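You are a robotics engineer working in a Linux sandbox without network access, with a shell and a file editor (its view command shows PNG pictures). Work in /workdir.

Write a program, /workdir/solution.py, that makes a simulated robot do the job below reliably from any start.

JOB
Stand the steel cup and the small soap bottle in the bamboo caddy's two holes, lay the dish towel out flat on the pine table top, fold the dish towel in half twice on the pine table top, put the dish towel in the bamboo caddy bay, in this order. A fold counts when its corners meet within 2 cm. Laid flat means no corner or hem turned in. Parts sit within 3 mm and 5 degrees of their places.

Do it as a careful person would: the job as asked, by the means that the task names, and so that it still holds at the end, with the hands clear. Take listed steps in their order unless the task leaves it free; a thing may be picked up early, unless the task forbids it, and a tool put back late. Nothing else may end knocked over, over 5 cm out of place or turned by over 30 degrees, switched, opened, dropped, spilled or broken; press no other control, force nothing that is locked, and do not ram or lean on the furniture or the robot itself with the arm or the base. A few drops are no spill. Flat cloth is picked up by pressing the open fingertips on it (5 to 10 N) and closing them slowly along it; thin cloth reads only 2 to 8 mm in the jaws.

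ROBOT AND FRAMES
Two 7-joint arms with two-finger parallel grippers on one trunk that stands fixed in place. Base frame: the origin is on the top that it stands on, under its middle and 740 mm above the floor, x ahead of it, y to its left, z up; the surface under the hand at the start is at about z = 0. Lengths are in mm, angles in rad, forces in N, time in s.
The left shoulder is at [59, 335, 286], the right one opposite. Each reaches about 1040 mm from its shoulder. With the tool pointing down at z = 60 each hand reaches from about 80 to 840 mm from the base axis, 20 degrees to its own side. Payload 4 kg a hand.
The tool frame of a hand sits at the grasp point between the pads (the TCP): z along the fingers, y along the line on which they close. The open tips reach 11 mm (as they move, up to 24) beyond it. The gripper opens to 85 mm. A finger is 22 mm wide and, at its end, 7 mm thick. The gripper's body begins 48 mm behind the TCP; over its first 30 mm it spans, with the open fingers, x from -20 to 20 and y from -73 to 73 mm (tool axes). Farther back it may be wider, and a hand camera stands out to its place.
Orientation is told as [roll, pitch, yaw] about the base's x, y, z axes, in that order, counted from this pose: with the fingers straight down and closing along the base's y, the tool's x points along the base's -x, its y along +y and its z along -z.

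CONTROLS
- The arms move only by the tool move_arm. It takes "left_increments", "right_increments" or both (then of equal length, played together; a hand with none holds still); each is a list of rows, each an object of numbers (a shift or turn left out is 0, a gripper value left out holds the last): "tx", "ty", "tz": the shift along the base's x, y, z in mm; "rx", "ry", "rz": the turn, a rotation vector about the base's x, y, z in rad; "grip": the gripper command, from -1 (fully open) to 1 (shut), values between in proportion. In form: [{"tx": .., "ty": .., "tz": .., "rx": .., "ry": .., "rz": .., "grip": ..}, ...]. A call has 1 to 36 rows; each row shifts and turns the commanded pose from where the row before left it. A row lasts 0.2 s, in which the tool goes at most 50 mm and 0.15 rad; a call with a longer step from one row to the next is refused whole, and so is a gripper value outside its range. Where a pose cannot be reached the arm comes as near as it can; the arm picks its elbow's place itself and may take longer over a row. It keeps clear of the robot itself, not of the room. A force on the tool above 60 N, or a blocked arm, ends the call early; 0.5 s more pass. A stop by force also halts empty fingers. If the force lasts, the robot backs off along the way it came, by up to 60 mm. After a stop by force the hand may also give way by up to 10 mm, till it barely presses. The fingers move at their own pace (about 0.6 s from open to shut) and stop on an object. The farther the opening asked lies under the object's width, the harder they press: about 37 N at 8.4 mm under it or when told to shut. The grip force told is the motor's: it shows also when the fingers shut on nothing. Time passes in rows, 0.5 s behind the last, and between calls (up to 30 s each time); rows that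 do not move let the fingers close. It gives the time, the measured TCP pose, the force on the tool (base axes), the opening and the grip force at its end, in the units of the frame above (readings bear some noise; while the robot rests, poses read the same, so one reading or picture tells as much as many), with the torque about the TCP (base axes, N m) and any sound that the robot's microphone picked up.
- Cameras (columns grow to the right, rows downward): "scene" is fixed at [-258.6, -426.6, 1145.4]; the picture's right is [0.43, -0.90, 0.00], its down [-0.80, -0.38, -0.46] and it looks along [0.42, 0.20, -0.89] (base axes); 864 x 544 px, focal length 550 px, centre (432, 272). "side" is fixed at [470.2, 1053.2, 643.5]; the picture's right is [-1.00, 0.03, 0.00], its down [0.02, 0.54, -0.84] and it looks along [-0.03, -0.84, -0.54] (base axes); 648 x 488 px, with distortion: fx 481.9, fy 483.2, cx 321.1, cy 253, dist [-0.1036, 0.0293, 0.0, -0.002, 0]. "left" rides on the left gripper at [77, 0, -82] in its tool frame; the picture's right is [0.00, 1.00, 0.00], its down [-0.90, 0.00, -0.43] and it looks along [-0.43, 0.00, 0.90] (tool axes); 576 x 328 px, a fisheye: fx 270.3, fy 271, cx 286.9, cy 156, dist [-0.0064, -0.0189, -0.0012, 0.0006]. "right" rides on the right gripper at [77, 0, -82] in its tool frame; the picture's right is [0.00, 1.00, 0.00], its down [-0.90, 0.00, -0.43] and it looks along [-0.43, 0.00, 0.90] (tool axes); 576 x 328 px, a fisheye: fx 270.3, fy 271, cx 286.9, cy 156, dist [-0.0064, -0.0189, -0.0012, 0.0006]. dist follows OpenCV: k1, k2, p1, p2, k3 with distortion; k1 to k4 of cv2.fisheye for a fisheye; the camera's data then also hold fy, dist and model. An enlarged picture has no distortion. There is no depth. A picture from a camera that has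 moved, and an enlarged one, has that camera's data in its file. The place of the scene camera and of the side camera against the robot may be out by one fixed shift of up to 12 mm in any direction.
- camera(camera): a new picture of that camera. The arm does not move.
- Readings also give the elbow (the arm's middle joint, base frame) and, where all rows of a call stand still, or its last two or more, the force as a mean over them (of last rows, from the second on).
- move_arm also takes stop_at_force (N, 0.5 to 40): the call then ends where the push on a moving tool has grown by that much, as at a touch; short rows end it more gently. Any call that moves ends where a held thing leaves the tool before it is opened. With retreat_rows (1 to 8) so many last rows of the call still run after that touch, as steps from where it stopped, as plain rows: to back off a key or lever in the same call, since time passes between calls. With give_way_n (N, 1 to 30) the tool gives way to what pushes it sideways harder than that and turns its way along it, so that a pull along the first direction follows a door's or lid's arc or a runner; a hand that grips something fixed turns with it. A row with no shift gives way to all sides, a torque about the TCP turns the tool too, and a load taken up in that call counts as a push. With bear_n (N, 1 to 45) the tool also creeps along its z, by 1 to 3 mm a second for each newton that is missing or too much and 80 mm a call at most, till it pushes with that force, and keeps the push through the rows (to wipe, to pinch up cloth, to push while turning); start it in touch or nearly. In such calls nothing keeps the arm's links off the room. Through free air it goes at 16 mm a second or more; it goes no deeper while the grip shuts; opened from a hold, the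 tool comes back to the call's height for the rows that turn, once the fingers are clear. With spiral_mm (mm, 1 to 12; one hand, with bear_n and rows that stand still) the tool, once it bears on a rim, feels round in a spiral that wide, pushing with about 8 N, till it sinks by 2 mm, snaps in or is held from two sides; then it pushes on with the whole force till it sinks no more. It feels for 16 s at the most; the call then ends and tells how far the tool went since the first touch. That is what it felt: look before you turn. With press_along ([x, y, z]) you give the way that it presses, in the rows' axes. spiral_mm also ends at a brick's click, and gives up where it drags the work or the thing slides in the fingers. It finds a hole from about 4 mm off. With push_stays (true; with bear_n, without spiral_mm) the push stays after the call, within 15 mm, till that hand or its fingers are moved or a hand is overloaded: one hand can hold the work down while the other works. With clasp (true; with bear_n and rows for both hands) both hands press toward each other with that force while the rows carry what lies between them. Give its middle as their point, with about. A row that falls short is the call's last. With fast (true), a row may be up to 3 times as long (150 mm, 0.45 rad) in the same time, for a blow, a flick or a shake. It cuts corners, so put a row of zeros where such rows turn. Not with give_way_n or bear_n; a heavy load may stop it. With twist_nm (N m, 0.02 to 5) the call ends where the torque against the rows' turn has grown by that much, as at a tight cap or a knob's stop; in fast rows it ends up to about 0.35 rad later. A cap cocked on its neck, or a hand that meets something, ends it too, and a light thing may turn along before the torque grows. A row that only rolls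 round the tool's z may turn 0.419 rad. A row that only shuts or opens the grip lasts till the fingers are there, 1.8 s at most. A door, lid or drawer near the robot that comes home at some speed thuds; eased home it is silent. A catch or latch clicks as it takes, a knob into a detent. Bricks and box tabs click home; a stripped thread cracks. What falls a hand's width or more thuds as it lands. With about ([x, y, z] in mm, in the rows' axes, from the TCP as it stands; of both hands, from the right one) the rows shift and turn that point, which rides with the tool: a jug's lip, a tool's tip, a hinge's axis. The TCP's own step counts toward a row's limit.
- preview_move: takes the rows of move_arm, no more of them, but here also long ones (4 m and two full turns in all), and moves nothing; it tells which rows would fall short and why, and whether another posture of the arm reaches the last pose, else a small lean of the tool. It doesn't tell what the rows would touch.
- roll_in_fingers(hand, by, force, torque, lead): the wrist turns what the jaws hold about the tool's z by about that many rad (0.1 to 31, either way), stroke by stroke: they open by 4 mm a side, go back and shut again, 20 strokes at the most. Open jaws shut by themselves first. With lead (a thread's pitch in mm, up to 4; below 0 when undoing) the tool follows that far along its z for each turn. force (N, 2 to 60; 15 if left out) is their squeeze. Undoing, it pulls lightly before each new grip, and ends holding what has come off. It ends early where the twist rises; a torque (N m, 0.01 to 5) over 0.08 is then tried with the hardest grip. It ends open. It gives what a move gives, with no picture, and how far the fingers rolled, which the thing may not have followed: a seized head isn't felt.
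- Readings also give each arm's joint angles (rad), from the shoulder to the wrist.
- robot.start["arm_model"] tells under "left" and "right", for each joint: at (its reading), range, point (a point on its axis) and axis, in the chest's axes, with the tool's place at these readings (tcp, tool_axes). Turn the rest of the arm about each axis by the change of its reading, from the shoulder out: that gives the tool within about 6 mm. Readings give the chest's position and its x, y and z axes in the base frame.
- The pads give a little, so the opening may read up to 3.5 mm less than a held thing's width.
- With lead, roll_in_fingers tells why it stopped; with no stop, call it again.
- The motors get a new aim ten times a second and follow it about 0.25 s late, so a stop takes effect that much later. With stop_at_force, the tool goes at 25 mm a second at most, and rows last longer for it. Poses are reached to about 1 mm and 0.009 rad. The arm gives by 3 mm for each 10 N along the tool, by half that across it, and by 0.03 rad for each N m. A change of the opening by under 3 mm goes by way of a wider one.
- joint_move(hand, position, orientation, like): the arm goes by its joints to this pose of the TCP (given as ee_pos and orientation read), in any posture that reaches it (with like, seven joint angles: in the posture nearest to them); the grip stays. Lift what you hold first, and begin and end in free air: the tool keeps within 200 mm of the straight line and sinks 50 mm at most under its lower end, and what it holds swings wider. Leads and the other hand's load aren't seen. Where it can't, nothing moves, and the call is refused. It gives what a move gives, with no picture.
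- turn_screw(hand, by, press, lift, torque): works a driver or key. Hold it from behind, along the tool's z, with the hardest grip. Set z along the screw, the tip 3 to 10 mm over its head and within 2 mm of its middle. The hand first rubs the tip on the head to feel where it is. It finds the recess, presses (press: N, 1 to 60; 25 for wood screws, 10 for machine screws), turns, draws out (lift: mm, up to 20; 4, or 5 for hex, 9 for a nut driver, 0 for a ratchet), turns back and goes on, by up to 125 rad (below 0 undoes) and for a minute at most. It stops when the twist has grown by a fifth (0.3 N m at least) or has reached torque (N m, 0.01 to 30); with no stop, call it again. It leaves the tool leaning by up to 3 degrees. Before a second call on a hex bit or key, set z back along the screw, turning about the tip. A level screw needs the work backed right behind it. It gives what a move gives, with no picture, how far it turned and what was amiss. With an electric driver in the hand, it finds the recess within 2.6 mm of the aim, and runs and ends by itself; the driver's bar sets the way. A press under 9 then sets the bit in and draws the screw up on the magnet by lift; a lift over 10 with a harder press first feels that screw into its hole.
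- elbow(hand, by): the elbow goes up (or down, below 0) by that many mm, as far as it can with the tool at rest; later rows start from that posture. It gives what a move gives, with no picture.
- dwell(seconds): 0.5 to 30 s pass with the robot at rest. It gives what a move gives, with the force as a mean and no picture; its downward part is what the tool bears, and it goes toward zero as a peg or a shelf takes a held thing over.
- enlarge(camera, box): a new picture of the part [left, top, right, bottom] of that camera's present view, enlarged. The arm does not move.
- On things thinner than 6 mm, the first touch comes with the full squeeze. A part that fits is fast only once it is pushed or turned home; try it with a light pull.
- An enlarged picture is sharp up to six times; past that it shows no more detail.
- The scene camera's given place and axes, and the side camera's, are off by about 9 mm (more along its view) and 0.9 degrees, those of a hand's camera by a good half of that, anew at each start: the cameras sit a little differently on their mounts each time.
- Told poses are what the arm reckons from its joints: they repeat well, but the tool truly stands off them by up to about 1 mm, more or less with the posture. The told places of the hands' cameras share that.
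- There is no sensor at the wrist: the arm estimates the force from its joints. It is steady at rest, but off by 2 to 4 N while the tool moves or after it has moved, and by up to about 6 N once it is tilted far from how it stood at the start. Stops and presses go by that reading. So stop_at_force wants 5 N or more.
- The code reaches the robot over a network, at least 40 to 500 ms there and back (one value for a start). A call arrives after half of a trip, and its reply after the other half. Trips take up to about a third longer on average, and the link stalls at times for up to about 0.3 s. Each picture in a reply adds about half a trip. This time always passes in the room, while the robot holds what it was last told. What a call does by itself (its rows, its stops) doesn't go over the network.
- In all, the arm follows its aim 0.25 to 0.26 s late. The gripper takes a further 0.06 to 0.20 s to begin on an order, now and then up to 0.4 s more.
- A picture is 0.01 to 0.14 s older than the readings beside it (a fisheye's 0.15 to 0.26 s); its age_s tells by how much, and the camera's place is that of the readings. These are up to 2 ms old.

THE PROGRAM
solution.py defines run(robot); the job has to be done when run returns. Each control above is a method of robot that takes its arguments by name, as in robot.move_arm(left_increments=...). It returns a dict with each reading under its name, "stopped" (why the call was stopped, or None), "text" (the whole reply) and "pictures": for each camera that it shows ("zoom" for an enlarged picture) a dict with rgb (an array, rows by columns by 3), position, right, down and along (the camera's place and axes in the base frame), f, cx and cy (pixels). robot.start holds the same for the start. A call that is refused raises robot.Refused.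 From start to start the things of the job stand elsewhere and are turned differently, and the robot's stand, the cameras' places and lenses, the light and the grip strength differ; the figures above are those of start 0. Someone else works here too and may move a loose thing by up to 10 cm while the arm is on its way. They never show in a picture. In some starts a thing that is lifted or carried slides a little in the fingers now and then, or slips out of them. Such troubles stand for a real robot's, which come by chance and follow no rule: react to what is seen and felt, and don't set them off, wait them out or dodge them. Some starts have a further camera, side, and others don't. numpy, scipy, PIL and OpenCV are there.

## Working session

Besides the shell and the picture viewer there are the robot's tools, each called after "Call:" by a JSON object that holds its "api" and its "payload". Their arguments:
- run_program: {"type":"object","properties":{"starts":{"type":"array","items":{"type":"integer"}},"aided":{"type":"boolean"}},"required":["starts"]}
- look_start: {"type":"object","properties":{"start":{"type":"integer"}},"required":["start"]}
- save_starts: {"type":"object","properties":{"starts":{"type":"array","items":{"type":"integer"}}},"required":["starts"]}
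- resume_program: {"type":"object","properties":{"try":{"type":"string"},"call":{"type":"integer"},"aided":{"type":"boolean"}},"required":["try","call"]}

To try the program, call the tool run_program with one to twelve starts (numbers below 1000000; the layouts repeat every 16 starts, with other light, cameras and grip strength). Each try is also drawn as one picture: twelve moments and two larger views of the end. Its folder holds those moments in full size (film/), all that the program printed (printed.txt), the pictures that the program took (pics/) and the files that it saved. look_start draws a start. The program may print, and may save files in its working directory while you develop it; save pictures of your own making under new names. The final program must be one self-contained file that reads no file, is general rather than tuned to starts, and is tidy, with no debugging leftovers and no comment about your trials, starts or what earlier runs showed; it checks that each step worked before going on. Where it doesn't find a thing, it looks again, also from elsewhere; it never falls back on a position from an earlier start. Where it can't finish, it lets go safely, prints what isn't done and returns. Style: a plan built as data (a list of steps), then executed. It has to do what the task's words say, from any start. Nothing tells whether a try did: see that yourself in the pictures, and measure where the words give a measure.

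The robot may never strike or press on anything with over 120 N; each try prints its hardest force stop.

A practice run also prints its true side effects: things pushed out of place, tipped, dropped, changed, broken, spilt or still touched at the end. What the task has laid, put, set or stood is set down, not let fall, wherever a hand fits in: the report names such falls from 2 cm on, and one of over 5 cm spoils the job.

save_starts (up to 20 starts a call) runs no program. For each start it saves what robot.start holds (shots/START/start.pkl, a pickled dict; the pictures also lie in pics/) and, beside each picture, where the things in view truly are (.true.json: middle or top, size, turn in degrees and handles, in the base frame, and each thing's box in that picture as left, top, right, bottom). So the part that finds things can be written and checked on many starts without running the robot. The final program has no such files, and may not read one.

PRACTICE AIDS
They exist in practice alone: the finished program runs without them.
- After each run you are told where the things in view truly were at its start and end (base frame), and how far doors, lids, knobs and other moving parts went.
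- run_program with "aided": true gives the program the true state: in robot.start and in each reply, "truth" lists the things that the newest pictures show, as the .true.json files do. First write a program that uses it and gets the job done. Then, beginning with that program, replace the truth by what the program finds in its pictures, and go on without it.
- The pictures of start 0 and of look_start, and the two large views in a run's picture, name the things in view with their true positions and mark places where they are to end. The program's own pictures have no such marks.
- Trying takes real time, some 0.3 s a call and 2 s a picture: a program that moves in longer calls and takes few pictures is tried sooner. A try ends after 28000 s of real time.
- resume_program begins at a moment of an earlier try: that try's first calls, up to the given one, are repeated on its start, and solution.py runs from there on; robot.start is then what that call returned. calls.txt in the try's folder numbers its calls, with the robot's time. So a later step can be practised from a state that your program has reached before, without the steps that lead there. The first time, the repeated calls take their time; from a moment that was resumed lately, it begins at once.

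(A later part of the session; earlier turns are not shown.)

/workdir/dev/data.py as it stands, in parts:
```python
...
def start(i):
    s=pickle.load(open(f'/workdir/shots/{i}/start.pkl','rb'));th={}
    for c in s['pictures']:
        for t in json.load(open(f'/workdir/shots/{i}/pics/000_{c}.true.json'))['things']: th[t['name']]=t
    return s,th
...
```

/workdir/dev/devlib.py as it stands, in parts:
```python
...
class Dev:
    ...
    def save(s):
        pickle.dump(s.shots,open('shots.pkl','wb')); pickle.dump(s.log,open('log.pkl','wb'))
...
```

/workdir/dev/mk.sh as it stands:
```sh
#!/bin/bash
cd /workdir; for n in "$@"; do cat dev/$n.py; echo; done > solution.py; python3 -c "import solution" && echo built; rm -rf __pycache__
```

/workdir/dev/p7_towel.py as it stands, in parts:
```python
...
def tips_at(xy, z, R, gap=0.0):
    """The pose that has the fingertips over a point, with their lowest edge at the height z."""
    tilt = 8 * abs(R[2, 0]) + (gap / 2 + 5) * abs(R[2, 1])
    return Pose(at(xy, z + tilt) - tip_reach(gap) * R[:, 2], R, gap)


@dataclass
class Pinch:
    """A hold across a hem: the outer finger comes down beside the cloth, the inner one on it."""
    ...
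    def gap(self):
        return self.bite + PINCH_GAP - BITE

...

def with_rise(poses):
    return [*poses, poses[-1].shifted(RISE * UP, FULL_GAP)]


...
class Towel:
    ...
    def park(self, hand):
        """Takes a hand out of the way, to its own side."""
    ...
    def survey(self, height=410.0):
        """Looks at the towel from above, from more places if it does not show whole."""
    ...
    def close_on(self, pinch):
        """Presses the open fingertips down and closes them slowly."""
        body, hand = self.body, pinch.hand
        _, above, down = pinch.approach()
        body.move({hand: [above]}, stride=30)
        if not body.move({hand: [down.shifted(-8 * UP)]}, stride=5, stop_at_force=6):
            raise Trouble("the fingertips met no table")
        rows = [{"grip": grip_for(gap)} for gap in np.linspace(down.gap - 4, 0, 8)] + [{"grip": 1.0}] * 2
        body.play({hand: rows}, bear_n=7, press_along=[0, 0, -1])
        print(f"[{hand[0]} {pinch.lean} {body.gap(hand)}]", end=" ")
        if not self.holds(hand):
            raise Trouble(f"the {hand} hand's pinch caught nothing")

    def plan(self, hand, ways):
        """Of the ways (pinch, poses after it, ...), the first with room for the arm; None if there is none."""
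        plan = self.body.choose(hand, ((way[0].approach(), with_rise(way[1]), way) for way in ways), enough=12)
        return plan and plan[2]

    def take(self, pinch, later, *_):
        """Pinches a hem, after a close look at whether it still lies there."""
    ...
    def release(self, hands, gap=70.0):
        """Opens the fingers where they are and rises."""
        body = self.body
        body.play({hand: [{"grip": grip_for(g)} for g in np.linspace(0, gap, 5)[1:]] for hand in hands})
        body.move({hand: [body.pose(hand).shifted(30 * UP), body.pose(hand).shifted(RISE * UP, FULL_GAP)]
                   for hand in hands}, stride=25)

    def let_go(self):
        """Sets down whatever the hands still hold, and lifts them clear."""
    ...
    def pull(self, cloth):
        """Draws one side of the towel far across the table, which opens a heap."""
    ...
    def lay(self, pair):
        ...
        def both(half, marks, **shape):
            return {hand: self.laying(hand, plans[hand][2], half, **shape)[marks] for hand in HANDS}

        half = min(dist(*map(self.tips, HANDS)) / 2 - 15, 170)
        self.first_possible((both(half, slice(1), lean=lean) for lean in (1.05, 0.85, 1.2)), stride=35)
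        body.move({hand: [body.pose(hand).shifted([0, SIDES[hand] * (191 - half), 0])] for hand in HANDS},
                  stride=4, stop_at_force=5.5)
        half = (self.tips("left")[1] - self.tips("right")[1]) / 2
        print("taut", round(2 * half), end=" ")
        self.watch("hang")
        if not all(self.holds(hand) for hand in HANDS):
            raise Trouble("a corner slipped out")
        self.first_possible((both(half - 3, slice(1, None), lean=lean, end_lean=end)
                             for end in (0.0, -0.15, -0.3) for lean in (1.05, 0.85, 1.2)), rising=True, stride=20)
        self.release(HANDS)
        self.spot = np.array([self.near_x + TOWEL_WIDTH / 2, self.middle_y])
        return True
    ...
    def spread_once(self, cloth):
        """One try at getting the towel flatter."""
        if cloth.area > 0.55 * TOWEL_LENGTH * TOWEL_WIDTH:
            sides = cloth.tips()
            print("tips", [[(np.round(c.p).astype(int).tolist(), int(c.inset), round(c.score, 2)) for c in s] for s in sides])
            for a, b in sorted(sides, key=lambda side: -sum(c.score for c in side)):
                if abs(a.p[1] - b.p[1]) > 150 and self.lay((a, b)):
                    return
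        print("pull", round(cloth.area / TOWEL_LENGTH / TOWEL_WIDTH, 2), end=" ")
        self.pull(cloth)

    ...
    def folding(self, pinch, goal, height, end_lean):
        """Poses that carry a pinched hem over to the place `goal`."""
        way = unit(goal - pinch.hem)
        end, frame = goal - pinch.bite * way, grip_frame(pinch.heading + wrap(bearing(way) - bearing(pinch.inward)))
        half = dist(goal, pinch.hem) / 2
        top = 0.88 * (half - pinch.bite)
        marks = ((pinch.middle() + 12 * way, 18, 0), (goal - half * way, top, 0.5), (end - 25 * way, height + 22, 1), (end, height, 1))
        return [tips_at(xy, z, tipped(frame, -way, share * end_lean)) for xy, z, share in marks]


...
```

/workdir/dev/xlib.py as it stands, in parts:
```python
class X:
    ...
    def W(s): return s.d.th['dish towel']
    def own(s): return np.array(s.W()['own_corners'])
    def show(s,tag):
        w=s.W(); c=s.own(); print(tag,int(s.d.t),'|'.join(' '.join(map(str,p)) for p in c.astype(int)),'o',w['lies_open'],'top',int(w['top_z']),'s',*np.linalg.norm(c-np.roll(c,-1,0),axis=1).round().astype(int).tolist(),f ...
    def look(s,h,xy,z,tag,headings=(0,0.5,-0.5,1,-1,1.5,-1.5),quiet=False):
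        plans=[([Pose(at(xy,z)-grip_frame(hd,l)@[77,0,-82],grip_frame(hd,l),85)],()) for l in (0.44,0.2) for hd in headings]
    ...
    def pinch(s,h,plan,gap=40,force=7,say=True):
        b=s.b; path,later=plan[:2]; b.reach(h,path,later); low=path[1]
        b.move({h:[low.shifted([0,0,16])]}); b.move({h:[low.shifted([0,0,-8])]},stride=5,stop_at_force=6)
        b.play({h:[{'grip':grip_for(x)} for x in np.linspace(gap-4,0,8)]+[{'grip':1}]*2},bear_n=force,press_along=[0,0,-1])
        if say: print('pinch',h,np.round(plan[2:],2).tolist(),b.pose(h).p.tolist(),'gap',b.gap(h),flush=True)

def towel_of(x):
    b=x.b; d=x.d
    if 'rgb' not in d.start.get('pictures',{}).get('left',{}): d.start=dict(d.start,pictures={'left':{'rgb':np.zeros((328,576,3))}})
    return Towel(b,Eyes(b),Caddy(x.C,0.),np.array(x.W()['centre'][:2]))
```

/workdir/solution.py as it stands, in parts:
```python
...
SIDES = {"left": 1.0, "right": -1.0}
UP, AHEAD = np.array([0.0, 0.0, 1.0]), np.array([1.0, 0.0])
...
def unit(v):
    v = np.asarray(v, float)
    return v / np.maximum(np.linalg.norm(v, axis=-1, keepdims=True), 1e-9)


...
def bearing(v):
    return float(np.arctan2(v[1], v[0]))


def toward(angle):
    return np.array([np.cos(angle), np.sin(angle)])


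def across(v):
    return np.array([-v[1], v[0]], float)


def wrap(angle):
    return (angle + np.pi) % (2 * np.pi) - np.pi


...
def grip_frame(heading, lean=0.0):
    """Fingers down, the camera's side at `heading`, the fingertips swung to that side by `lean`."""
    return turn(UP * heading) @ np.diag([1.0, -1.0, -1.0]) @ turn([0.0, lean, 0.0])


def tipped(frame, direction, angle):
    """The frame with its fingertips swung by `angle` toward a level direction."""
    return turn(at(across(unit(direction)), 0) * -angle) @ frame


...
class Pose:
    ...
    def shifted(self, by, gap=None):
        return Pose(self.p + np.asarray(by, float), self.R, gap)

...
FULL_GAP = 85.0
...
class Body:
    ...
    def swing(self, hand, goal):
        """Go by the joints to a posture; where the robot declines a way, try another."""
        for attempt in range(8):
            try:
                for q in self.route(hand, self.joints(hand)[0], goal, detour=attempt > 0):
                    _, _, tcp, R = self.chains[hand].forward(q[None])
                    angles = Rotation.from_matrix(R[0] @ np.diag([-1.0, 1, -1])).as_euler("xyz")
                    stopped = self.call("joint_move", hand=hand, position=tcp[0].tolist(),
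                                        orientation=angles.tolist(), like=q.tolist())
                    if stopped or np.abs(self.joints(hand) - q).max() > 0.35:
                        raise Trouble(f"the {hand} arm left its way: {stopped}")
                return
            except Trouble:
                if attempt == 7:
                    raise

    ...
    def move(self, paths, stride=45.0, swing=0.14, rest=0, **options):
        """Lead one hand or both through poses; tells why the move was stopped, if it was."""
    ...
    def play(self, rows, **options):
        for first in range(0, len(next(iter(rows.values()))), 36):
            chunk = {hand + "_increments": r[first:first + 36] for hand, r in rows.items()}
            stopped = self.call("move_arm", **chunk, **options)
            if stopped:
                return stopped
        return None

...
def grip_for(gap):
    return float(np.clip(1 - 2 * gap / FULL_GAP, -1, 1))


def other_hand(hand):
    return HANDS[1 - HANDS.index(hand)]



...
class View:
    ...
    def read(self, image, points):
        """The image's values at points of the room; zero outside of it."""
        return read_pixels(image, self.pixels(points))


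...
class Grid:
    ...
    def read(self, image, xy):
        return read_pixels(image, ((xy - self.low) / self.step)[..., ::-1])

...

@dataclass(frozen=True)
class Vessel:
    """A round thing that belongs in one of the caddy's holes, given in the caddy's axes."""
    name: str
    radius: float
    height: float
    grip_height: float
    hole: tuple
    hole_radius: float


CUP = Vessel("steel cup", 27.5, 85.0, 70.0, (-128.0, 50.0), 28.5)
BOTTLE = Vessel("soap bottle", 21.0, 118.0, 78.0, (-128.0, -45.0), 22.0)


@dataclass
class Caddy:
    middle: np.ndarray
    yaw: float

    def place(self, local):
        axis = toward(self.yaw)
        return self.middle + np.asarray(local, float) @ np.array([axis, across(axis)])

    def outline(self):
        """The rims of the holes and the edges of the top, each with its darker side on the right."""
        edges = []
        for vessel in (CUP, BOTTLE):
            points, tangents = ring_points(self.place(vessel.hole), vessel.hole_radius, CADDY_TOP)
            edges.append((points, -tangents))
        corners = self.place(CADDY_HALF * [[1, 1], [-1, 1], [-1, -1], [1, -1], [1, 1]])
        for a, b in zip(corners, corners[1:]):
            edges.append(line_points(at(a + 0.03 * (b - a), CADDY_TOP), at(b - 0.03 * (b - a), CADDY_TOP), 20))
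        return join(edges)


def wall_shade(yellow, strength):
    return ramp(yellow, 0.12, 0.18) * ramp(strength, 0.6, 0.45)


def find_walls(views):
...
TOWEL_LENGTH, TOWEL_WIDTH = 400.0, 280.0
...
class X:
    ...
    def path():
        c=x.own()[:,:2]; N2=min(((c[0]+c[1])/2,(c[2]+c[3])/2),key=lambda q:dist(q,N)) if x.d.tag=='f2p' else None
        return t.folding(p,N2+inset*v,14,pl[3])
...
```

View /workdir/tmp/a.png

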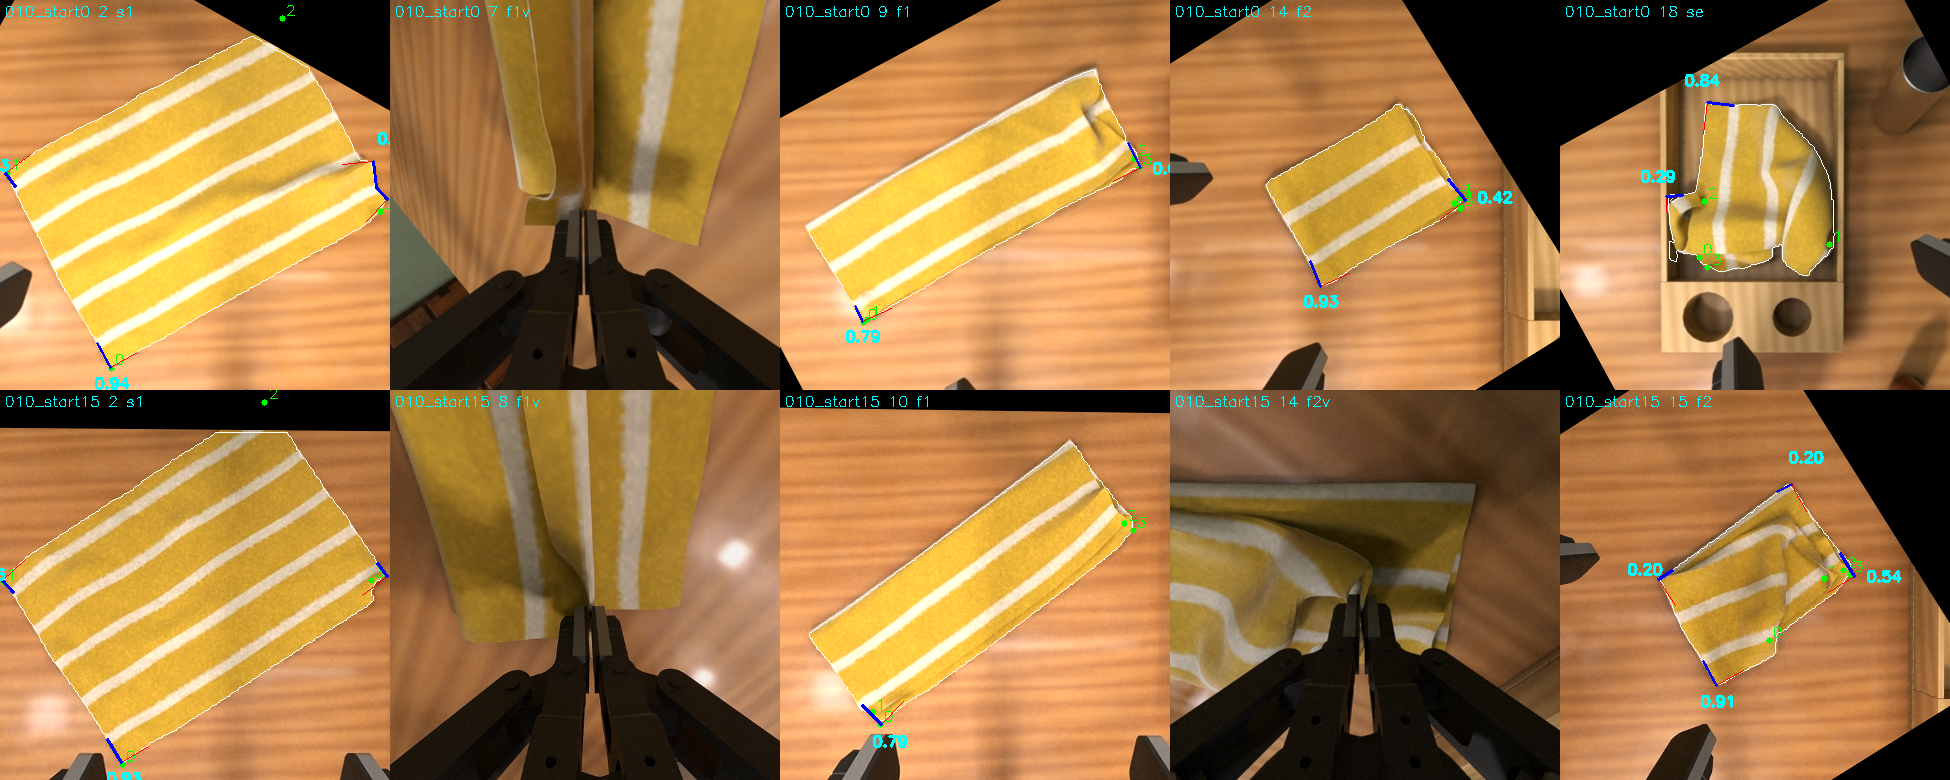

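```bash
cd /workdir; python3 - <<'E'
s=open('dev/p7_towel.py').read()
a=s.index("@dataclass\nclass Pinch"); b=s.index("def with_rise")
s=s[:a]+'''@dataclass(frozen=True)
class Bite:
    """How far inside a hem the inner finger comes down, how wide the fingers stand, and how hard they press."""
    depth: float = 32.0
    gap: float = 44.0
    press: float = 7.0
    tilt: float = 0.0
    rows: int = 8


@dataclass
class Pinch:
    """A hold across a hem."""
    hand: str
    hem: np.ndarray
    inward: np.ndarray
    heading: float
    lean: float
    bite: Bite

    def frame(self):
        return tipped(grip_frame(self.heading, self.lean), self.inward, self.bite.tilt)

    def middle(self):
        return self.hem + (self.bite.depth - self.bite.gap / 2) * self.inward

    def approach(self):
        down = tips_at(self.middle(), 0, self.frame(), self.bite.gap)
        return [down.shifted(-95 * down.R[:, 2], FULL_GAP), down.shifted(16 * UP, down.gap), down]

    def lifted(self, z):
        return tips_at(self.middle(), z, self.frame())


def pinches(hand, hem, inward, bite=Bite()):
    """The ways of pinching a hem at a point, the squarest first."""
    for skew, lean in ((0, 0), (0, 0.25), (0, -0.25), (0, 0.5), (0, -0.5), (0.35, 0.3), (-0.35, 0.3),
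                       (0.35, -0.3), (-0.35, -0.3), (0.35, 0.55), (-0.35, 0.55)):
        angle = bearing(inward) + skew
        for heading in sorted(wrap(angle + np.array([-0.5, 0.5]) * np.pi), key=lambda h: abs(h - 0.3 * SIDES[hand])):
            yield Pinch(hand, hem, toward(angle), heading, lean, bite)


'''+s[b:]
s=s.replace("""        rows = [{"grip": grip_for(gap)} for gap in np.linspace(down.gap - 4, 0, 8)] + [{"grip": 1.0}] * 2
        body.play({hand: rows}, bear_n=7, press_along=[0, 0, -1])
        print(f"[{hand[0]} {pinch.lean} {body.gap(hand)}]", end=" ")
""","""        rows = [{"grip": grip_for(gap)} for gap in np.linspace(down.gap - 4, 0, pinch.bite.rows)] + [{"grip": 1.0}] * 5
        body.play({hand: rows}, bear_n=pinch.bite.press, press_along=[0, 0, -1])
        note("pinch", hand, pinch.lean, body.gap(hand), body.state[hand + "_finger_force"])
""")
s=s.replace("goal - pinch.bite * way","goal - pinch.bite.depth * way").replace("half - pinch.bite)","half - pinch.bite.depth)")
s=s.replace('print("taut", round(2 * half), end=" ")','note("taut", round(2 * half))').replace('print("tips", ','note("tips", ').replace('print("pull", round(cloth.area / TOWEL_LENGTH / TOWEL_WIDTH, 2), end=" ")','note("pull", round(cloth.area / TOWEL_LENGTH / TOWEL_WIDTH, 2))')
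open('dev/p7_towel.py','w').write(s)
s=open('dev/xlib.py').read()
s=s.replace("c=s.own(); print(tag,int(s.d.t)","c=s.own(); note(tag,int(s.d.t)").replace(".tolist(),flush=True)\n    def look",".tolist())\n    def look")
open('dev/xlib.py','w').write(s)
s=open('dev/devlib.py').read()
s+='''
def note(*a):
    with open('notes.txt','a') as f: print(*a,file=f)
'''
open('dev/devlib.py','w').write(s)
E
cat > dev/e10.py <<'E'
def quick_open(x,t):
    for n in range(3):
        x.d.tag=f's{n}'; cl=t.survey(); x.show(f's{n}'); x.d.tag='w'
        if x.W()['lies_open']>0.78: return cl
        try: t.pull(cl)
        except Trouble as e: note('trouble',e); t.let_go()
    return t.survey()
def run(robot):
    x=X(robot); b=x.b; d=x.d; t=towel_of(x); rng=np.random.default_rng(int(np.sum(d.start['pictures']['left']['rgb'])))
    try:
        quick_open(x,t)
        for h,sites in (('left',[(1,2,.04),(1,2,.22),(1,2,.4),(1,0,.3),(1,0,.6),(1,2,.13),(1,2,.31)]),('right',[(2,1,.3),(2,1,.13),(2,3,.5),(3,0,.2),(3,0,.38),(3,0,.55),(3,0,.29)])):
            t.park(other_hand(h))
            for i,j,f in sites:
                c=x.own()[:,:2]; u=unit(c[j]-c[i]); n=across(u); n=n*np.sign(n@(c.mean(0)-c[i])); P=c[i]+f*(c[j]-c[i])
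                depth=rng.choice([32,40,48]); off=rng.choice([10,2,-9]); bite=Bite(float(depth),float(depth+off),float(rng.choice([6,10])),float(rng.choice([0,0.03])),int(rng.choice([6,12])))
                pl=t.plan(h,((p,[p.lifted(30)]) for p in pinches(h,P,n,bite)))
                if pl is None: continue
                d.tag='t'; ok=True
                try: t.take(*pl)
                except Trouble as e:
                    ok=False
                    if 'nothing' not in str(e): note('skip',e); t.let_go(); continue
                g0=b.gap(h); p=pl[0]
                if ok:
                    try: b.move({h:[p.lifted(25)]},stride=15,rest=1)
                    except Trouble: pass
                g1=b.gap(h); d.tag='u'; d.camera(camera=h)
                note('T',len(d.shots)-1,h[0],i,j,f,depth,off,bite.press,bite.tilt,bite.rows,p.lean,g0,g1)
                if ok: b.move({h:[p.lifted(4)]},stride=15)
                t.release([h],50)
    except Trouble as e: print('TROUBLE',e)
    finally: d.save()
E
dev/mk.sh p0_head p1_motion p2_view p3_find p4_cloth p5_eyes p7_towel devlib xlib e10; python3 - <<'E'
import numpy as np,sys; sys.path.insert(0,'/workdir')
from solution import *
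R=tipped(grip_frame(np.pi/2),np.array([1.,0]),0.03); print(R[:,2], [ (s*25*R[:,1]).round(2) for s in (-1,1)])
E
rm -rf __pycache__
```

```text
built
[ 0.0299955   0.         -0.99955003] [array([-24.99,   0.  ,  -0.75]), array([24.99, -0.  ,  0.75])]
```

Call:
{"api": "run_program", "payload": {"starts": [0,16,32,48,12,28,44,15,31,47,63,79], "aided": true}}

```text
start 0: the program ran to its end; ended at 327 s after 134 calls; force stops 0; side effects: none; picture: runs/011_start0/film.png
truly, at the start (base frame, mm): steel brush cup middle [531.0, -520.0, 43.0], turned -88.0 degrees; small soap bottle middle [174.0, -535.0, 59.0], turned -99.0 degrees; dish towel middle [457.0, 392.0, 24.0], its own corners [[326.0, 427.0, 3.0], [436.0, 393.0, 2.0], [599.0, 332.0, 15.0], [430.0, 287.0, 1.0]], 24% lying open; pine table top top [348.0, -25.0, 0.0], turned -90.0 degrees; bamboo caddy bay top [444.0, -345.0, 6.0], turned -90.0 degrees; bamboo caddy middle [408.0, -345.0, 20.0], turned -90.0 degrees
truly, at the end (base frame, mm): steel brush cup middle [531.0, -520.0, 43.0], turned -88.0 degrees; small soap bottle middle [174.0, -535.0, 59.0], turned -99.0 degrees; dish towel middle [456.0, 52.0, 2.0], its own corners [[229.0, 118.0, 1.0], [459.0, 270.0, 1.0], [686.0, -43.0, 4.0], [426.0, -178.0, 1.0]], 93% lying open; pine table top top [348.0, -25.0, 0.0], turned -90.0 degrees; bamboo caddy bay top [444.0, -345.0, 6.0], turned -90.0 degrees; bamboo caddy middle [408.0, -345.0, 20.0], turned -90.0 degrees

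start 16: the program ran to its end; ended at 334 s after 162 calls; force stops 0; side effects: none; picture: runs/011_start16/film.png
truly, at the start (base frame, mm): steel brush cup middle [531.0, -520.0, 43.0], turned -88.0 degrees; small soap bottle middle [174.0, -535.0, 59.0], turned -99.0 degrees; dish towel middle [457.0, 392.0, 24.0], its own corners [[326.0, 427.0, 3.0], [436.0, 393.0, 2.0], [599.0, 332.0, 15.0], [430.0, 287.0, 1.0]], 24% lying open; pine table top top [348.0, -25.0, 0.0], turned -90.0 degrees; bamboo caddy bay top [444.0, -345.0, 6.0], turned -90.0 degrees; bamboo caddy middle [408.0, -345.0, 20.0], turned -90.0 degrees
truly, at the end (base frame, mm): steel brush cup middle [531.0, -520.0, 43.0], turned -88.0 degrees; small soap bottle middle [174.0, -535.0, 59.0], turned -99.0 degrees; dish towel middle [498.0, 199.0, 3.0], its own corners [[269.0, 263.0, 1.0], [498.0, 443.0, 1.0], [725.0, 123.0, 4.0], [473.0, -28.0, 1.0]], 91% lying open; pine table top top [348.0, -25.0, 0.0], turned -90.0 degrees; bamboo caddy bay top [444.0, -345.0, 6.0], turned -90.0 degrees; bamboo caddy middle [408.0, -345.0, 20.0], turned -90.0 degrees

start 32: the program ran to its end; ended at 316 s after 158 calls; force stops 0; side effects: none; picture: runs/011_start32/film.png
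truly, at the start (base frame, mm): steel brush cup middle [531.0, -520.0, 43.0], turned -88.0 degrees; small soap bottle middle [174.0, -535.0, 59.0], turned -99.0 degrees; dish towel middle [457.0, 392.0, 24.0], its own corners [[326.0, 427.0, 3.0], [436.0, 393.0, 2.0], [599.0, 332.0, 15.0], [430.0, 287.0, 1.0]], 24% lying open; pine table top top [348.0, -25.0, 0.0], turned -90.0 degrees; bamboo caddy bay top [444.0, -345.0, 6.0], turned -90.0 degrees; bamboo caddy middle [408.0, -345.0, 20.0], turned -90.0 degrees
truly, at the end (base frame, mm): steel brush cup middle [531.0, -520.0, 43.0], turned -88.0 degrees; small soap bottle middle [174.0, -535.0, 59.0], turned -99.0 degrees; dish towel middle [463.0, 68.0, 3.0], its own corners [[226.0, 120.0, 1.0], [443.0, 292.0, 1.0], [696.0, -5.0, 9.0], [450.0, -157.0, 1.0]], 93% lying open; pine table top top [348.0, -25.0, 0.0], turned -90.0 degrees; bamboo caddy bay top [444.0, -345.0, 6.0], turned -90.0 degrees; bamboo caddy middle [408.0, -345.0, 20.0], turned -90.0 degrees

start 48: the program ran to its end; ended at 314 s after 163 calls; force stops 0; side effects: none; picture: runs/011_start48/film.png
truly, at the start (base frame, mm): steel brush cup middle [531.0, -520.0, 43.0], turned -88.0 degrees; small soap bottle middle [174.0, -535.0, 59.0], turned -99.0 degrees; dish towel middle [457.0, 392.0, 24.0], its own corners [[326.0, 427.0, 3.0], [436.0, 393.0, 2.0], [599.0, 332.0, 15.0], [430.0, 287.0, 1.0]], 24% lying open; pine table top top [348.0, -25.0, 0.0], turned -90.0 degrees; bamboo caddy bay top [444.0, -345.0, 6.0], turned -90.0 degrees; bamboo caddy middle [408.0, -345.0, 20.0], turned -90.0 degrees
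truly, at the end (base frame, mm): steel brush cup middle [531.0, -520.0, 43.0], turned -88.0 degrees; small soap bottle middle [174.0, -535.0, 59.0], turned -99.0 degrees; dish towel middle [488.0, 72.0, 2.0], its own corners [[249.0, 145.0, 1.0], [488.0, 317.0, 1.0], [726.0, -3.0, 8.0], [491.0, -171.0, 1.0]], 98% lying open; pine table top top [348.0, -25.0, 0.0], turned -90.0 degrees; bamboo caddy bay top [444.0, -345.0, 6.0], turned -90.0 degrees; bamboo caddy middle [408.0, -345.0, 20.0], turned -90.0 degrees

start 12: the program ran to its end; ended at 303 s after 135 calls; force stops 0; side effects: none; picture: runs/011_start12/film.png
truly, at the start (base frame, mm): steel brush cup middle [400.0, -443.0, 43.0], turned -71.0 degrees; small soap bottle middle [196.0, -406.0, 59.0], turned 54.0 degrees; dish towel middle [541.0, 448.0, 26.0], its own corners [[407.0, 469.0, 5.0], [528.0, 453.0, 1.0], [681.0, 418.0, 2.0], [549.0, 363.0, 1.0]], 21% lying open; pine table top top [348.0, 75.0, 0.0], turned -90.0 degrees; bamboo caddy bay top [444.0, -245.0, 6.0], turned -90.0 degrees; bamboo caddy middle [408.0, -245.0, 20.0], turned -90.0 degrees
truly, at the end (base frame, mm): steel brush cup middle [400.0, -443.0, 43.0], turned -71.0 degrees; small soap bottle middle [196.0, -406.0, 59.0], turned 54.0 degrees; dish towel middle [534.0, 207.0, 3.0], its own corners [[449.0, 373.0, 3.0], [604.0, 440.0, 1.0], [728.0, 57.0, 5.0], [447.0, -29.0, 4.0]], 87% lying open; pine table top top [348.0, 75.0, 0.0], turned -90.0 degrees; bamboo caddy bay top [444.0, -245.0, 6.0], turned -90.0 degrees; bamboo caddy middle [408.0, -245.0, 20.0], turned -90.0 degrees

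start 28: the program ran to its end; ended at 264 s after 124 calls; force stops 0; side effects: none; picture: runs/011_start28/film.png
truly, at the start (base frame, mm): steel brush cup middle [400.0, -443.0, 43.0], turned -71.0 degrees; small soap bottle middle [196.0, -406.0, 59.0], turned 54.0 degrees; dish towel middle [541.0, 448.0, 26.0], its own corners [[407.0, 469.0, 5.0], [528.0, 453.0, 1.0], [681.0, 418.0, 2.0], [549.0, 363.0, 1.0]], 21% lying open; pine table top top [348.0, 75.0, 0.0], turned -90.0 degrees; bamboo caddy bay top [444.0, -245.0, 6.0], turned -90.0 degrees; bamboo caddy middle [408.0, -245.0, 20.0], turned -90.0 degrees
truly, at the end (base frame, mm): steel brush cup middle [400.0, -443.0, 43.0], turned -71.0 degrees; small soap bottle middle [196.0, -406.0, 59.0], turned 54.0 degrees; dish towel middle [524.0, 191.0, 3.0], its own corners [[433.0, 327.0, 2.0], [558.0, 442.0, 1.0], [736.0, 71.0, 4.0], [486.0, -58.0, 1.0]], 89% lying open; pine table top top [348.0, 75.0, 0.0], turned -90.0 degrees; bamboo caddy bay top [444.0, -245.0, 6.0], turned -90.0 degrees; bamboo caddy middle [408.0, -245.0, 20.0], turned -90.0 degrees

start 44: the program ran to its end; ended at 311 s after 138 calls; force stops 0; side effects: none; picture: runs/011_start44/film.png
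truly, at the start (base frame, mm): steel brush cup middle [400.0, -443.0, 43.0], turned -71.0 degrees; small soap bottle middle [196.0, -406.0, 59.0], turned 54.0 degrees; dish towel middle [541.0, 448.0, 26.0], its own corners [[407.0, 469.0, 5.0], [528.0, 453.0, 1.0], [681.0, 418.0, 2.0], [549.0, 363.0, 1.0]], 21% lying open; pine table top top [348.0, 75.0, 0.0], turned -90.0 degrees; bamboo caddy bay top [444.0, -245.0, 6.0], turned -90.0 degrees; bamboo caddy middle [408.0, -245.0, 20.0], turned -90.0 degrees
truly, at the end (base frame, mm): steel brush cup middle [400.0, -443.0, 43.0], turned -71.0 degrees; small soap bottle middle [196.0, -406.0, 59.0], turned 54.0 degrees; dish towel middle [480.0, 172.0, 2.0], its own corners [[258.0, 286.0, 1.0], [523.0, 416.0, 1.0], [699.0, 59.0, 6.0], [436.0, -75.0, 1.0]], 96% lying open; pine table top top [348.0, 75.0, 0.0], turned -90.0 degrees; bamboo caddy bay top [444.0, -245.0, 6.0], turned -90.0 degrees; bamboo caddy middle [408.0, -245.0, 20.0], turned -90.0 degrees

start 15: the program ran to its end; ended at 369 s after 172 calls; force stops 0; side effects: none; picture: runs/011_start15/film.png
truly, at the start (base frame, mm): steel brush cup middle [182.0, -513.0, 43.0], turned 127.0 degrees; small soap bottle middle [444.0, -543.0, 59.0], turned 71.0 degrees; dish towel middle [414.0, 397.0, 24.0], its own corners [[281.0, 395.0, 4.0], [380.0, 393.0, 1.0], [564.0, 409.0, 1.0], [423.0, 323.0, 1.0]], 21% lying open; pine table top top [348.0, -25.0, 0.0], turned -90.0 degrees; bamboo caddy bay top [444.0, -345.0, 6.0], turned -90.0 degrees; bamboo caddy middle [408.0, -345.0, 20.0], turned -90.0 degrees
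truly, at the end (base frame, mm): steel brush cup middle [182.0, -513.0, 43.0], turned 127.0 degrees; small soap bottle middle [444.0, -543.0, 59.0], turned 71.0 degrees; dish towel middle [462.0, 69.0, 2.0], its own corners [[226.0, 155.0, 1.0], [469.0, 317.0, 1.0], [697.0, -14.0, 7.0], [452.0, -172.0, 1.0]], 96% lying open; pine table top top [348.0, -25.0, 0.0], turned -90.0 degrees; bamboo caddy bay top [444.0, -345.0, 6.0], turned -90.0 degrees; bamboo caddy middle [408.0, -345.0, 20.0], turned -90.0 degrees

start 31: the program ran to its end; ended at 366 s after 167 calls; force stops 0; side effects: none; picture: runs/011_start31/film.png
truly, at the start (base frame, mm): steel brush cup middle [182.0, -513.0, 43.0], turned 127.0 degrees; small soap bottle middle [444.0, -543.0, 59.0], turned 71.0 degrees; dish towel middle [414.0, 397.0, 24.0], its own corners [[281.0, 395.0, 4.0], [380.0, 393.0, 1.0], [564.0, 409.0, 1.0], [423.0, 323.0, 1.0]], 21% lying open; pine table top top [348.0, -25.0, 0.0], turned -90.0 degrees; bamboo caddy bay top [444.0, -345.0, 6.0], turned -90.0 degrees; bamboo caddy middle [408.0, -345.0, 20.0], turned -90.0 degrees
truly, at the end (base frame, mm): steel brush cup middle [182.0, -513.0, 43.0], turned 127.0 degrees; small soap bottle middle [444.0, -543.0, 59.0], turned 71.0 degrees; dish towel middle [468.0, 77.0, 2.0], its own corners [[240.0, 179.0, 1.0], [495.0, 323.0, 1.0], [696.0, -18.0, 1.0], [444.0, -156.0, 1.0]], 95% lying open; pine table top top [348.0, -25.0, 0.0], turned -90.0 degrees; bamboo caddy bay top [444.0, -345.0, 6.0], turned -90.0 degrees; bamboo caddy middle [408.0, -345.0, 20.0], turned -90.0 degrees

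start 47: the program ran to its end; ended at 380 s after 161 calls; force stops 0; side effects: none; picture: runs/011_start47/film.png
truly, at the start (base frame, mm): steel brush cup middle [182.0, -513.0, 43.0], turned 127.0 degrees; small soap bottle middle [444.0, -543.0, 59.0], turned 71.0 degrees; dish towel middle [414.0, 397.0, 24.0], its own corners [[281.0, 395.0, 4.0], [380.0, 393.0, 1.0], [564.0, 409.0, 1.0], [423.0, 323.0, 1.0]], 21% lying open; pine table top top [348.0, -25.0, 0.0], turned -90.0 degrees; bamboo caddy bay top [444.0, -345.0, 6.0], turned -90.0 degrees; bamboo caddy middle [408.0, -345.0, 20.0], turned -90.0 degrees
truly, at the end (base frame, mm): steel brush cup middle [182.0, -513.0, 43.0], turned 127.0 degrees; small soap bottle middle [444.0, -543.0, 59.0], turned 71.0 degrees; dish towel middle [483.0, 51.0, 2.0], its own corners [[252.0, 140.0, 1.0], [498.0, 301.0, 1.0], [713.0, -45.0, 3.0], [464.0, -187.0, 1.0]], 96% lying open; pine table top top [348.0, -25.0, 0.0], turned -90.0 degrees; bamboo caddy bay top [444.0, -345.0, 6.0], turned -90.0 degrees; bamboo caddy middle [408.0, -345.0, 20.0], turned -90.0 degrees

start 63: the program ran to its end; ended at 350 s after 153 calls; force stops 0; side effects: none; picture: runs/011_start63/film.png
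truly, at the start (base frame, mm): steel brush cup middle [182.0, -513.0, 43.0], turned 127.0 degrees; small soap bottle middle [444.0, -543.0, 59.0], turned 71.0 degrees; dish towel middle [414.0, 397.0, 24.0], its own corners [[281.0, 395.0, 4.0], [380.0, 393.0, 1.0], [564.0, 409.0, 1.0], [423.0, 323.0, 1.0]], 21% lying open; pine table top top [348.0, -25.0, 0.0], turned -90.0 degrees; bamboo caddy bay top [444.0, -345.0, 6.0], turned -90.0 degrees; bamboo caddy middle [408.0, -345.0, 20.0], turned -90.0 degrees
truly, at the end (base frame, mm): steel brush cup middle [182.0, -513.0, 43.0], turned 127.0 degrees; small soap bottle middle [444.0, -543.0, 59.0], turned 71.0 degrees; dish towel middle [470.0, 72.0, 3.0], its own corners [[233.0, 119.0, 1.0], [443.0, 314.0, 1.0], [710.0, 23.0, 1.0], [473.0, -155.0, 1.0]], 91% lying open; pine table top top [348.0, -25.0, 0.0], turned -90.0 degrees; bamboo caddy bay top [444.0, -345.0, 6.0], turned -90.0 degrees; bamboo caddy middle [408.0, -345.0, 20.0], turned -90.0 degrees

start 79: the program ran to its end; ended at 174 s after 79 calls; force stops 0; side effects: none; picture: runs/011_start79/film.png
truly, at the start (base frame, mm): steel brush cup middle [182.0, -513.0, 43.0], turned 127.0 degrees; small soap bottle middle [444.0, -543.0, 59.0], turned 71.0 degrees; dish towel middle [414.0, 397.0, 24.0], its own corners [[281.0, 395.0, 4.0], [380.0, 393.0, 1.0], [564.0, 409.0, 1.0], [423.0, 323.0, 1.0]], 21% lying open; pine table top top [348.0, -25.0, 0.0], turned -90.0 degrees; bamboo caddy bay top [444.0, -345.0, 6.0], turned -90.0 degrees; bamboo caddy middle [408.0, -345.0, 20.0], turned -90.0 degrees
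truly, at the end (base frame, mm): steel brush cup middle [182.0, -513.0, 43.0], turned 127.0 degrees; small soap bottle middle [444.0, -543.0, 59.0], turned 71.0 degrees; dish towel middle [463.0, 40.0, 8.0], its own corners [[531.0, 208.0, 7.0], [491.0, 159.0, 1.0], [467.0, -201.0, 15.0], [399.0, 23.0, 1.0]], 50% lying open; pine table top top [348.0, -25.0, 0.0], turned -90.0 degrees; bamboo caddy bay top [444.0, -345.0, 6.0], turned -90.0 degrees; bamboo caddy middle [408.0, -345.0, 20.0], turned -90.0 degrees
```

```bash
cd /workdir; ls; ls dev runs | head -120; wc -l dev/*.py; cat dev/mk.sh
```

```text
dev
pics
runs
shots
solution.py
start0
tmp
dev:
base0.py
data.py
devlib.py
e1.py
e10.py
e2.py
e3.py
e4.py
e5.py
e6.py
e7.py
e8.py
e9.py
mk.sh
mock.py
mont.py
p0_head.py
p1_motion.py
p2_view.py
p3_find.py
p4_cloth.py
p5_eyes.py
p7_towel.py
xlib.py

runs:
002_start0
003_start0
003_start2
003_start3
003_start8
004_start0
004_start1
004_start11
004_start12
004_start13
004_start14
004_start15
004_start18
004_start2
004_start4
004_start7
004_start9
005_start11
005_start13
005_start5
005_start7
005_start8
005_start9
006_start0
006_start12
006_start13
006_start5
006_start7
006_start8
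007_start0
007_start11
007_start12
007_start14
007_start2
007_start4
007_start6
007_start8
008_start0
008_start1
008_start12
008_start13
008_start2
008_start4
008_start7
008_start8
009_start13
009_start4
010_start0
010_start1
010_start12
010_start13
010_start14
010_start15
010_start2
010_start5
010_start6
010_start8
011_start0
011_start12
011_start15
011_start16
011_start28
011_start31
011_start32
011_start44
011_start47
011_start48
011_start63
011_start79
   43 dev/base0.py
   15 dev/data.py
   30 dev/devlib.py
   22 dev/e1.py
   33 dev/e10.py
   26 dev/e2.py
   20 dev/e3.py
   48 dev/e4.py
   36 dev/e5.py
   21 dev/e6.py
   12 dev/e7.py
   18 dev/e8.py
   88 dev/e9.py
   43 dev/mock.py
   16 dev/mont.py
  102 dev/p0_head.py
  363 dev/p1_motion.py
  216 dev/p2_view.py
  130 dev/p3_find.py
  124 dev/p4_cloth.py
   36 dev/p5_eyes.py
  287 dev/p7_towel.py
   44 dev/xlib.py
 1773 total
#!/bin/bash
cd /workdir; for n in "$@"; do cat dev/$n.py; echo; done > solution.py; python3 -c "import solution" && echo built; rm -rf __pycache__
```

```bash
cd /workdir; cat dev/e10.py; cat runs/011_start*/notes.txt | grep -c '^T'; cat runs/011_start0/notes.txt | head -70
```

```text
def quick_open(x,t):
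    for n in range(3):
        x.d.tag=f's{n}'; cl=t.survey(); x.show(f's{n}'); x.d.tag='w'
        if x.W()['lies_open']>0.78: return cl
        try: t.pull(cl)
        except Trouble as e: note('trouble',e); t.let_go()
    return t.survey()
def run(robot):
    x=X(robot); b=x.b; d=x.d; t=towel_of(x); rng=np.random.default_rng(int(np.sum(d.start['pictures']['left']['rgb'])))
    try:
        quick_open(x,t)
        for h,sites in (('left',[(1,2,.04),(1,2,.22),(1,2,.4),(1,0,.3),(1,0,.6),(1,2,.13),(1,2,.31)]),('right',[(2,1,.3),(2,1,.13),(2,3,.5),(3,0,.2),(3,0,.38),(3,0,.55),(3,0,.29)])):
            t.park(other_hand(h))
            for i,j,f in sites:
                c=x.own()[:,:2]; u=unit(c[j]-c[i]); n=across(u); n=n*np.sign(n@(c.mean(0)-c[i])); P=c[i]+f*(c[j]-c[i])
                depth=rng.choice([32,40,48]); off=rng.choice([10,2,-9]); bite=Bite(float(depth),float(depth+off),float(rng.choice([6,10])),float(rng.choice([0,0.03])),int(rng.choice([6,12])))
                pl=t.plan(h,((p,[p.lifted(30)]) for p in pinches(h,P,n,bite)))
                if pl is None: continue
                d.tag='t'; ok=True
                try: t.take(*pl)
                except Trouble as e:
                    ok=False
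                    if 'nothing' not in str(e): note('skip',e); t.let_go(); continue
                g0=b.gap(h); p=pl[0]
                if ok:
                    try: b.move({h:[p.lifted(25)]},stride=15,rest=1)
                    except Trouble: pass
                g1=b.gap(h); d.tag='u'; d.camera(camera=h)
                note('T',len(d.shots)-1,h[0],i,j,f,depth,off,bite.press,bite.tilt,bite.rows,p.lean,g0,g1)
                if ok: b.move({h:[p.lifted(4)]},stride=15)
                t.release([h],50)
    except Trouble as e: print('TROUBLE',e)
    finally: d.save()
130
s0 14 326 427 3|436 393 2|599 332 15|430 287 1 o 0.24 top 73 s 115 175 175 174
pinch right 0.25 1.7 36.3
s1 56 285 174 1|459 257 1|692 -61 5|448 -191 1 o 0.85 top 30 s 193 394 276 400
skip the towel has moved
skip the towel has moved
pinch left 0 2.3 18.4
T 7 l 1 2 0.4 32 10 10.0 0.03 12 0 2.3 2.3
pinch left 0 3.2 10.4
T 9 l 1 0 0.3 40 10 10.0 0.0 6 0 3.2 3.2
pinch left 0 10.7 37.0
T 11 l 1 0 0.6 40 10 6.0 0.0 12 0 10.7 6.1
skip the towel has moved
skip the towel has moved
pinch right 0 0.0 29.2
T 15 r 2 1 0.3 48 -9 6.0 0.03 12 0 0.0 0.0
pinch right 0 0.0 8.6
T 17 r 2 1 0.13 32 -9 6.0 0.03 12 0 0.0 0.0
pinch right 0 2.9 8.1
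T 19 r 2 3 0.5 48 2 10.0 0.0 6 0 2.9 2.9
pinch right 0 2.3 36.6
T 21 r 3 0 0.2 40 2 6.0 0.03 12 0 2.3 2.3
pinch right 0 2.3 26.0
T 23 r 3 0 0.38 48 -9 6.0 0.0 12 0 2.3 2.3
pinch right 0 2.3 36.9
T 25 r 3 0 0.55 32 2 10.0 0.0 12 0 2.3 2.3
pinch right 0 0.0 25.9
T 27 r 3 0 0.29 32 -9 10.0 0.03 12 0 0.0 0.0
```

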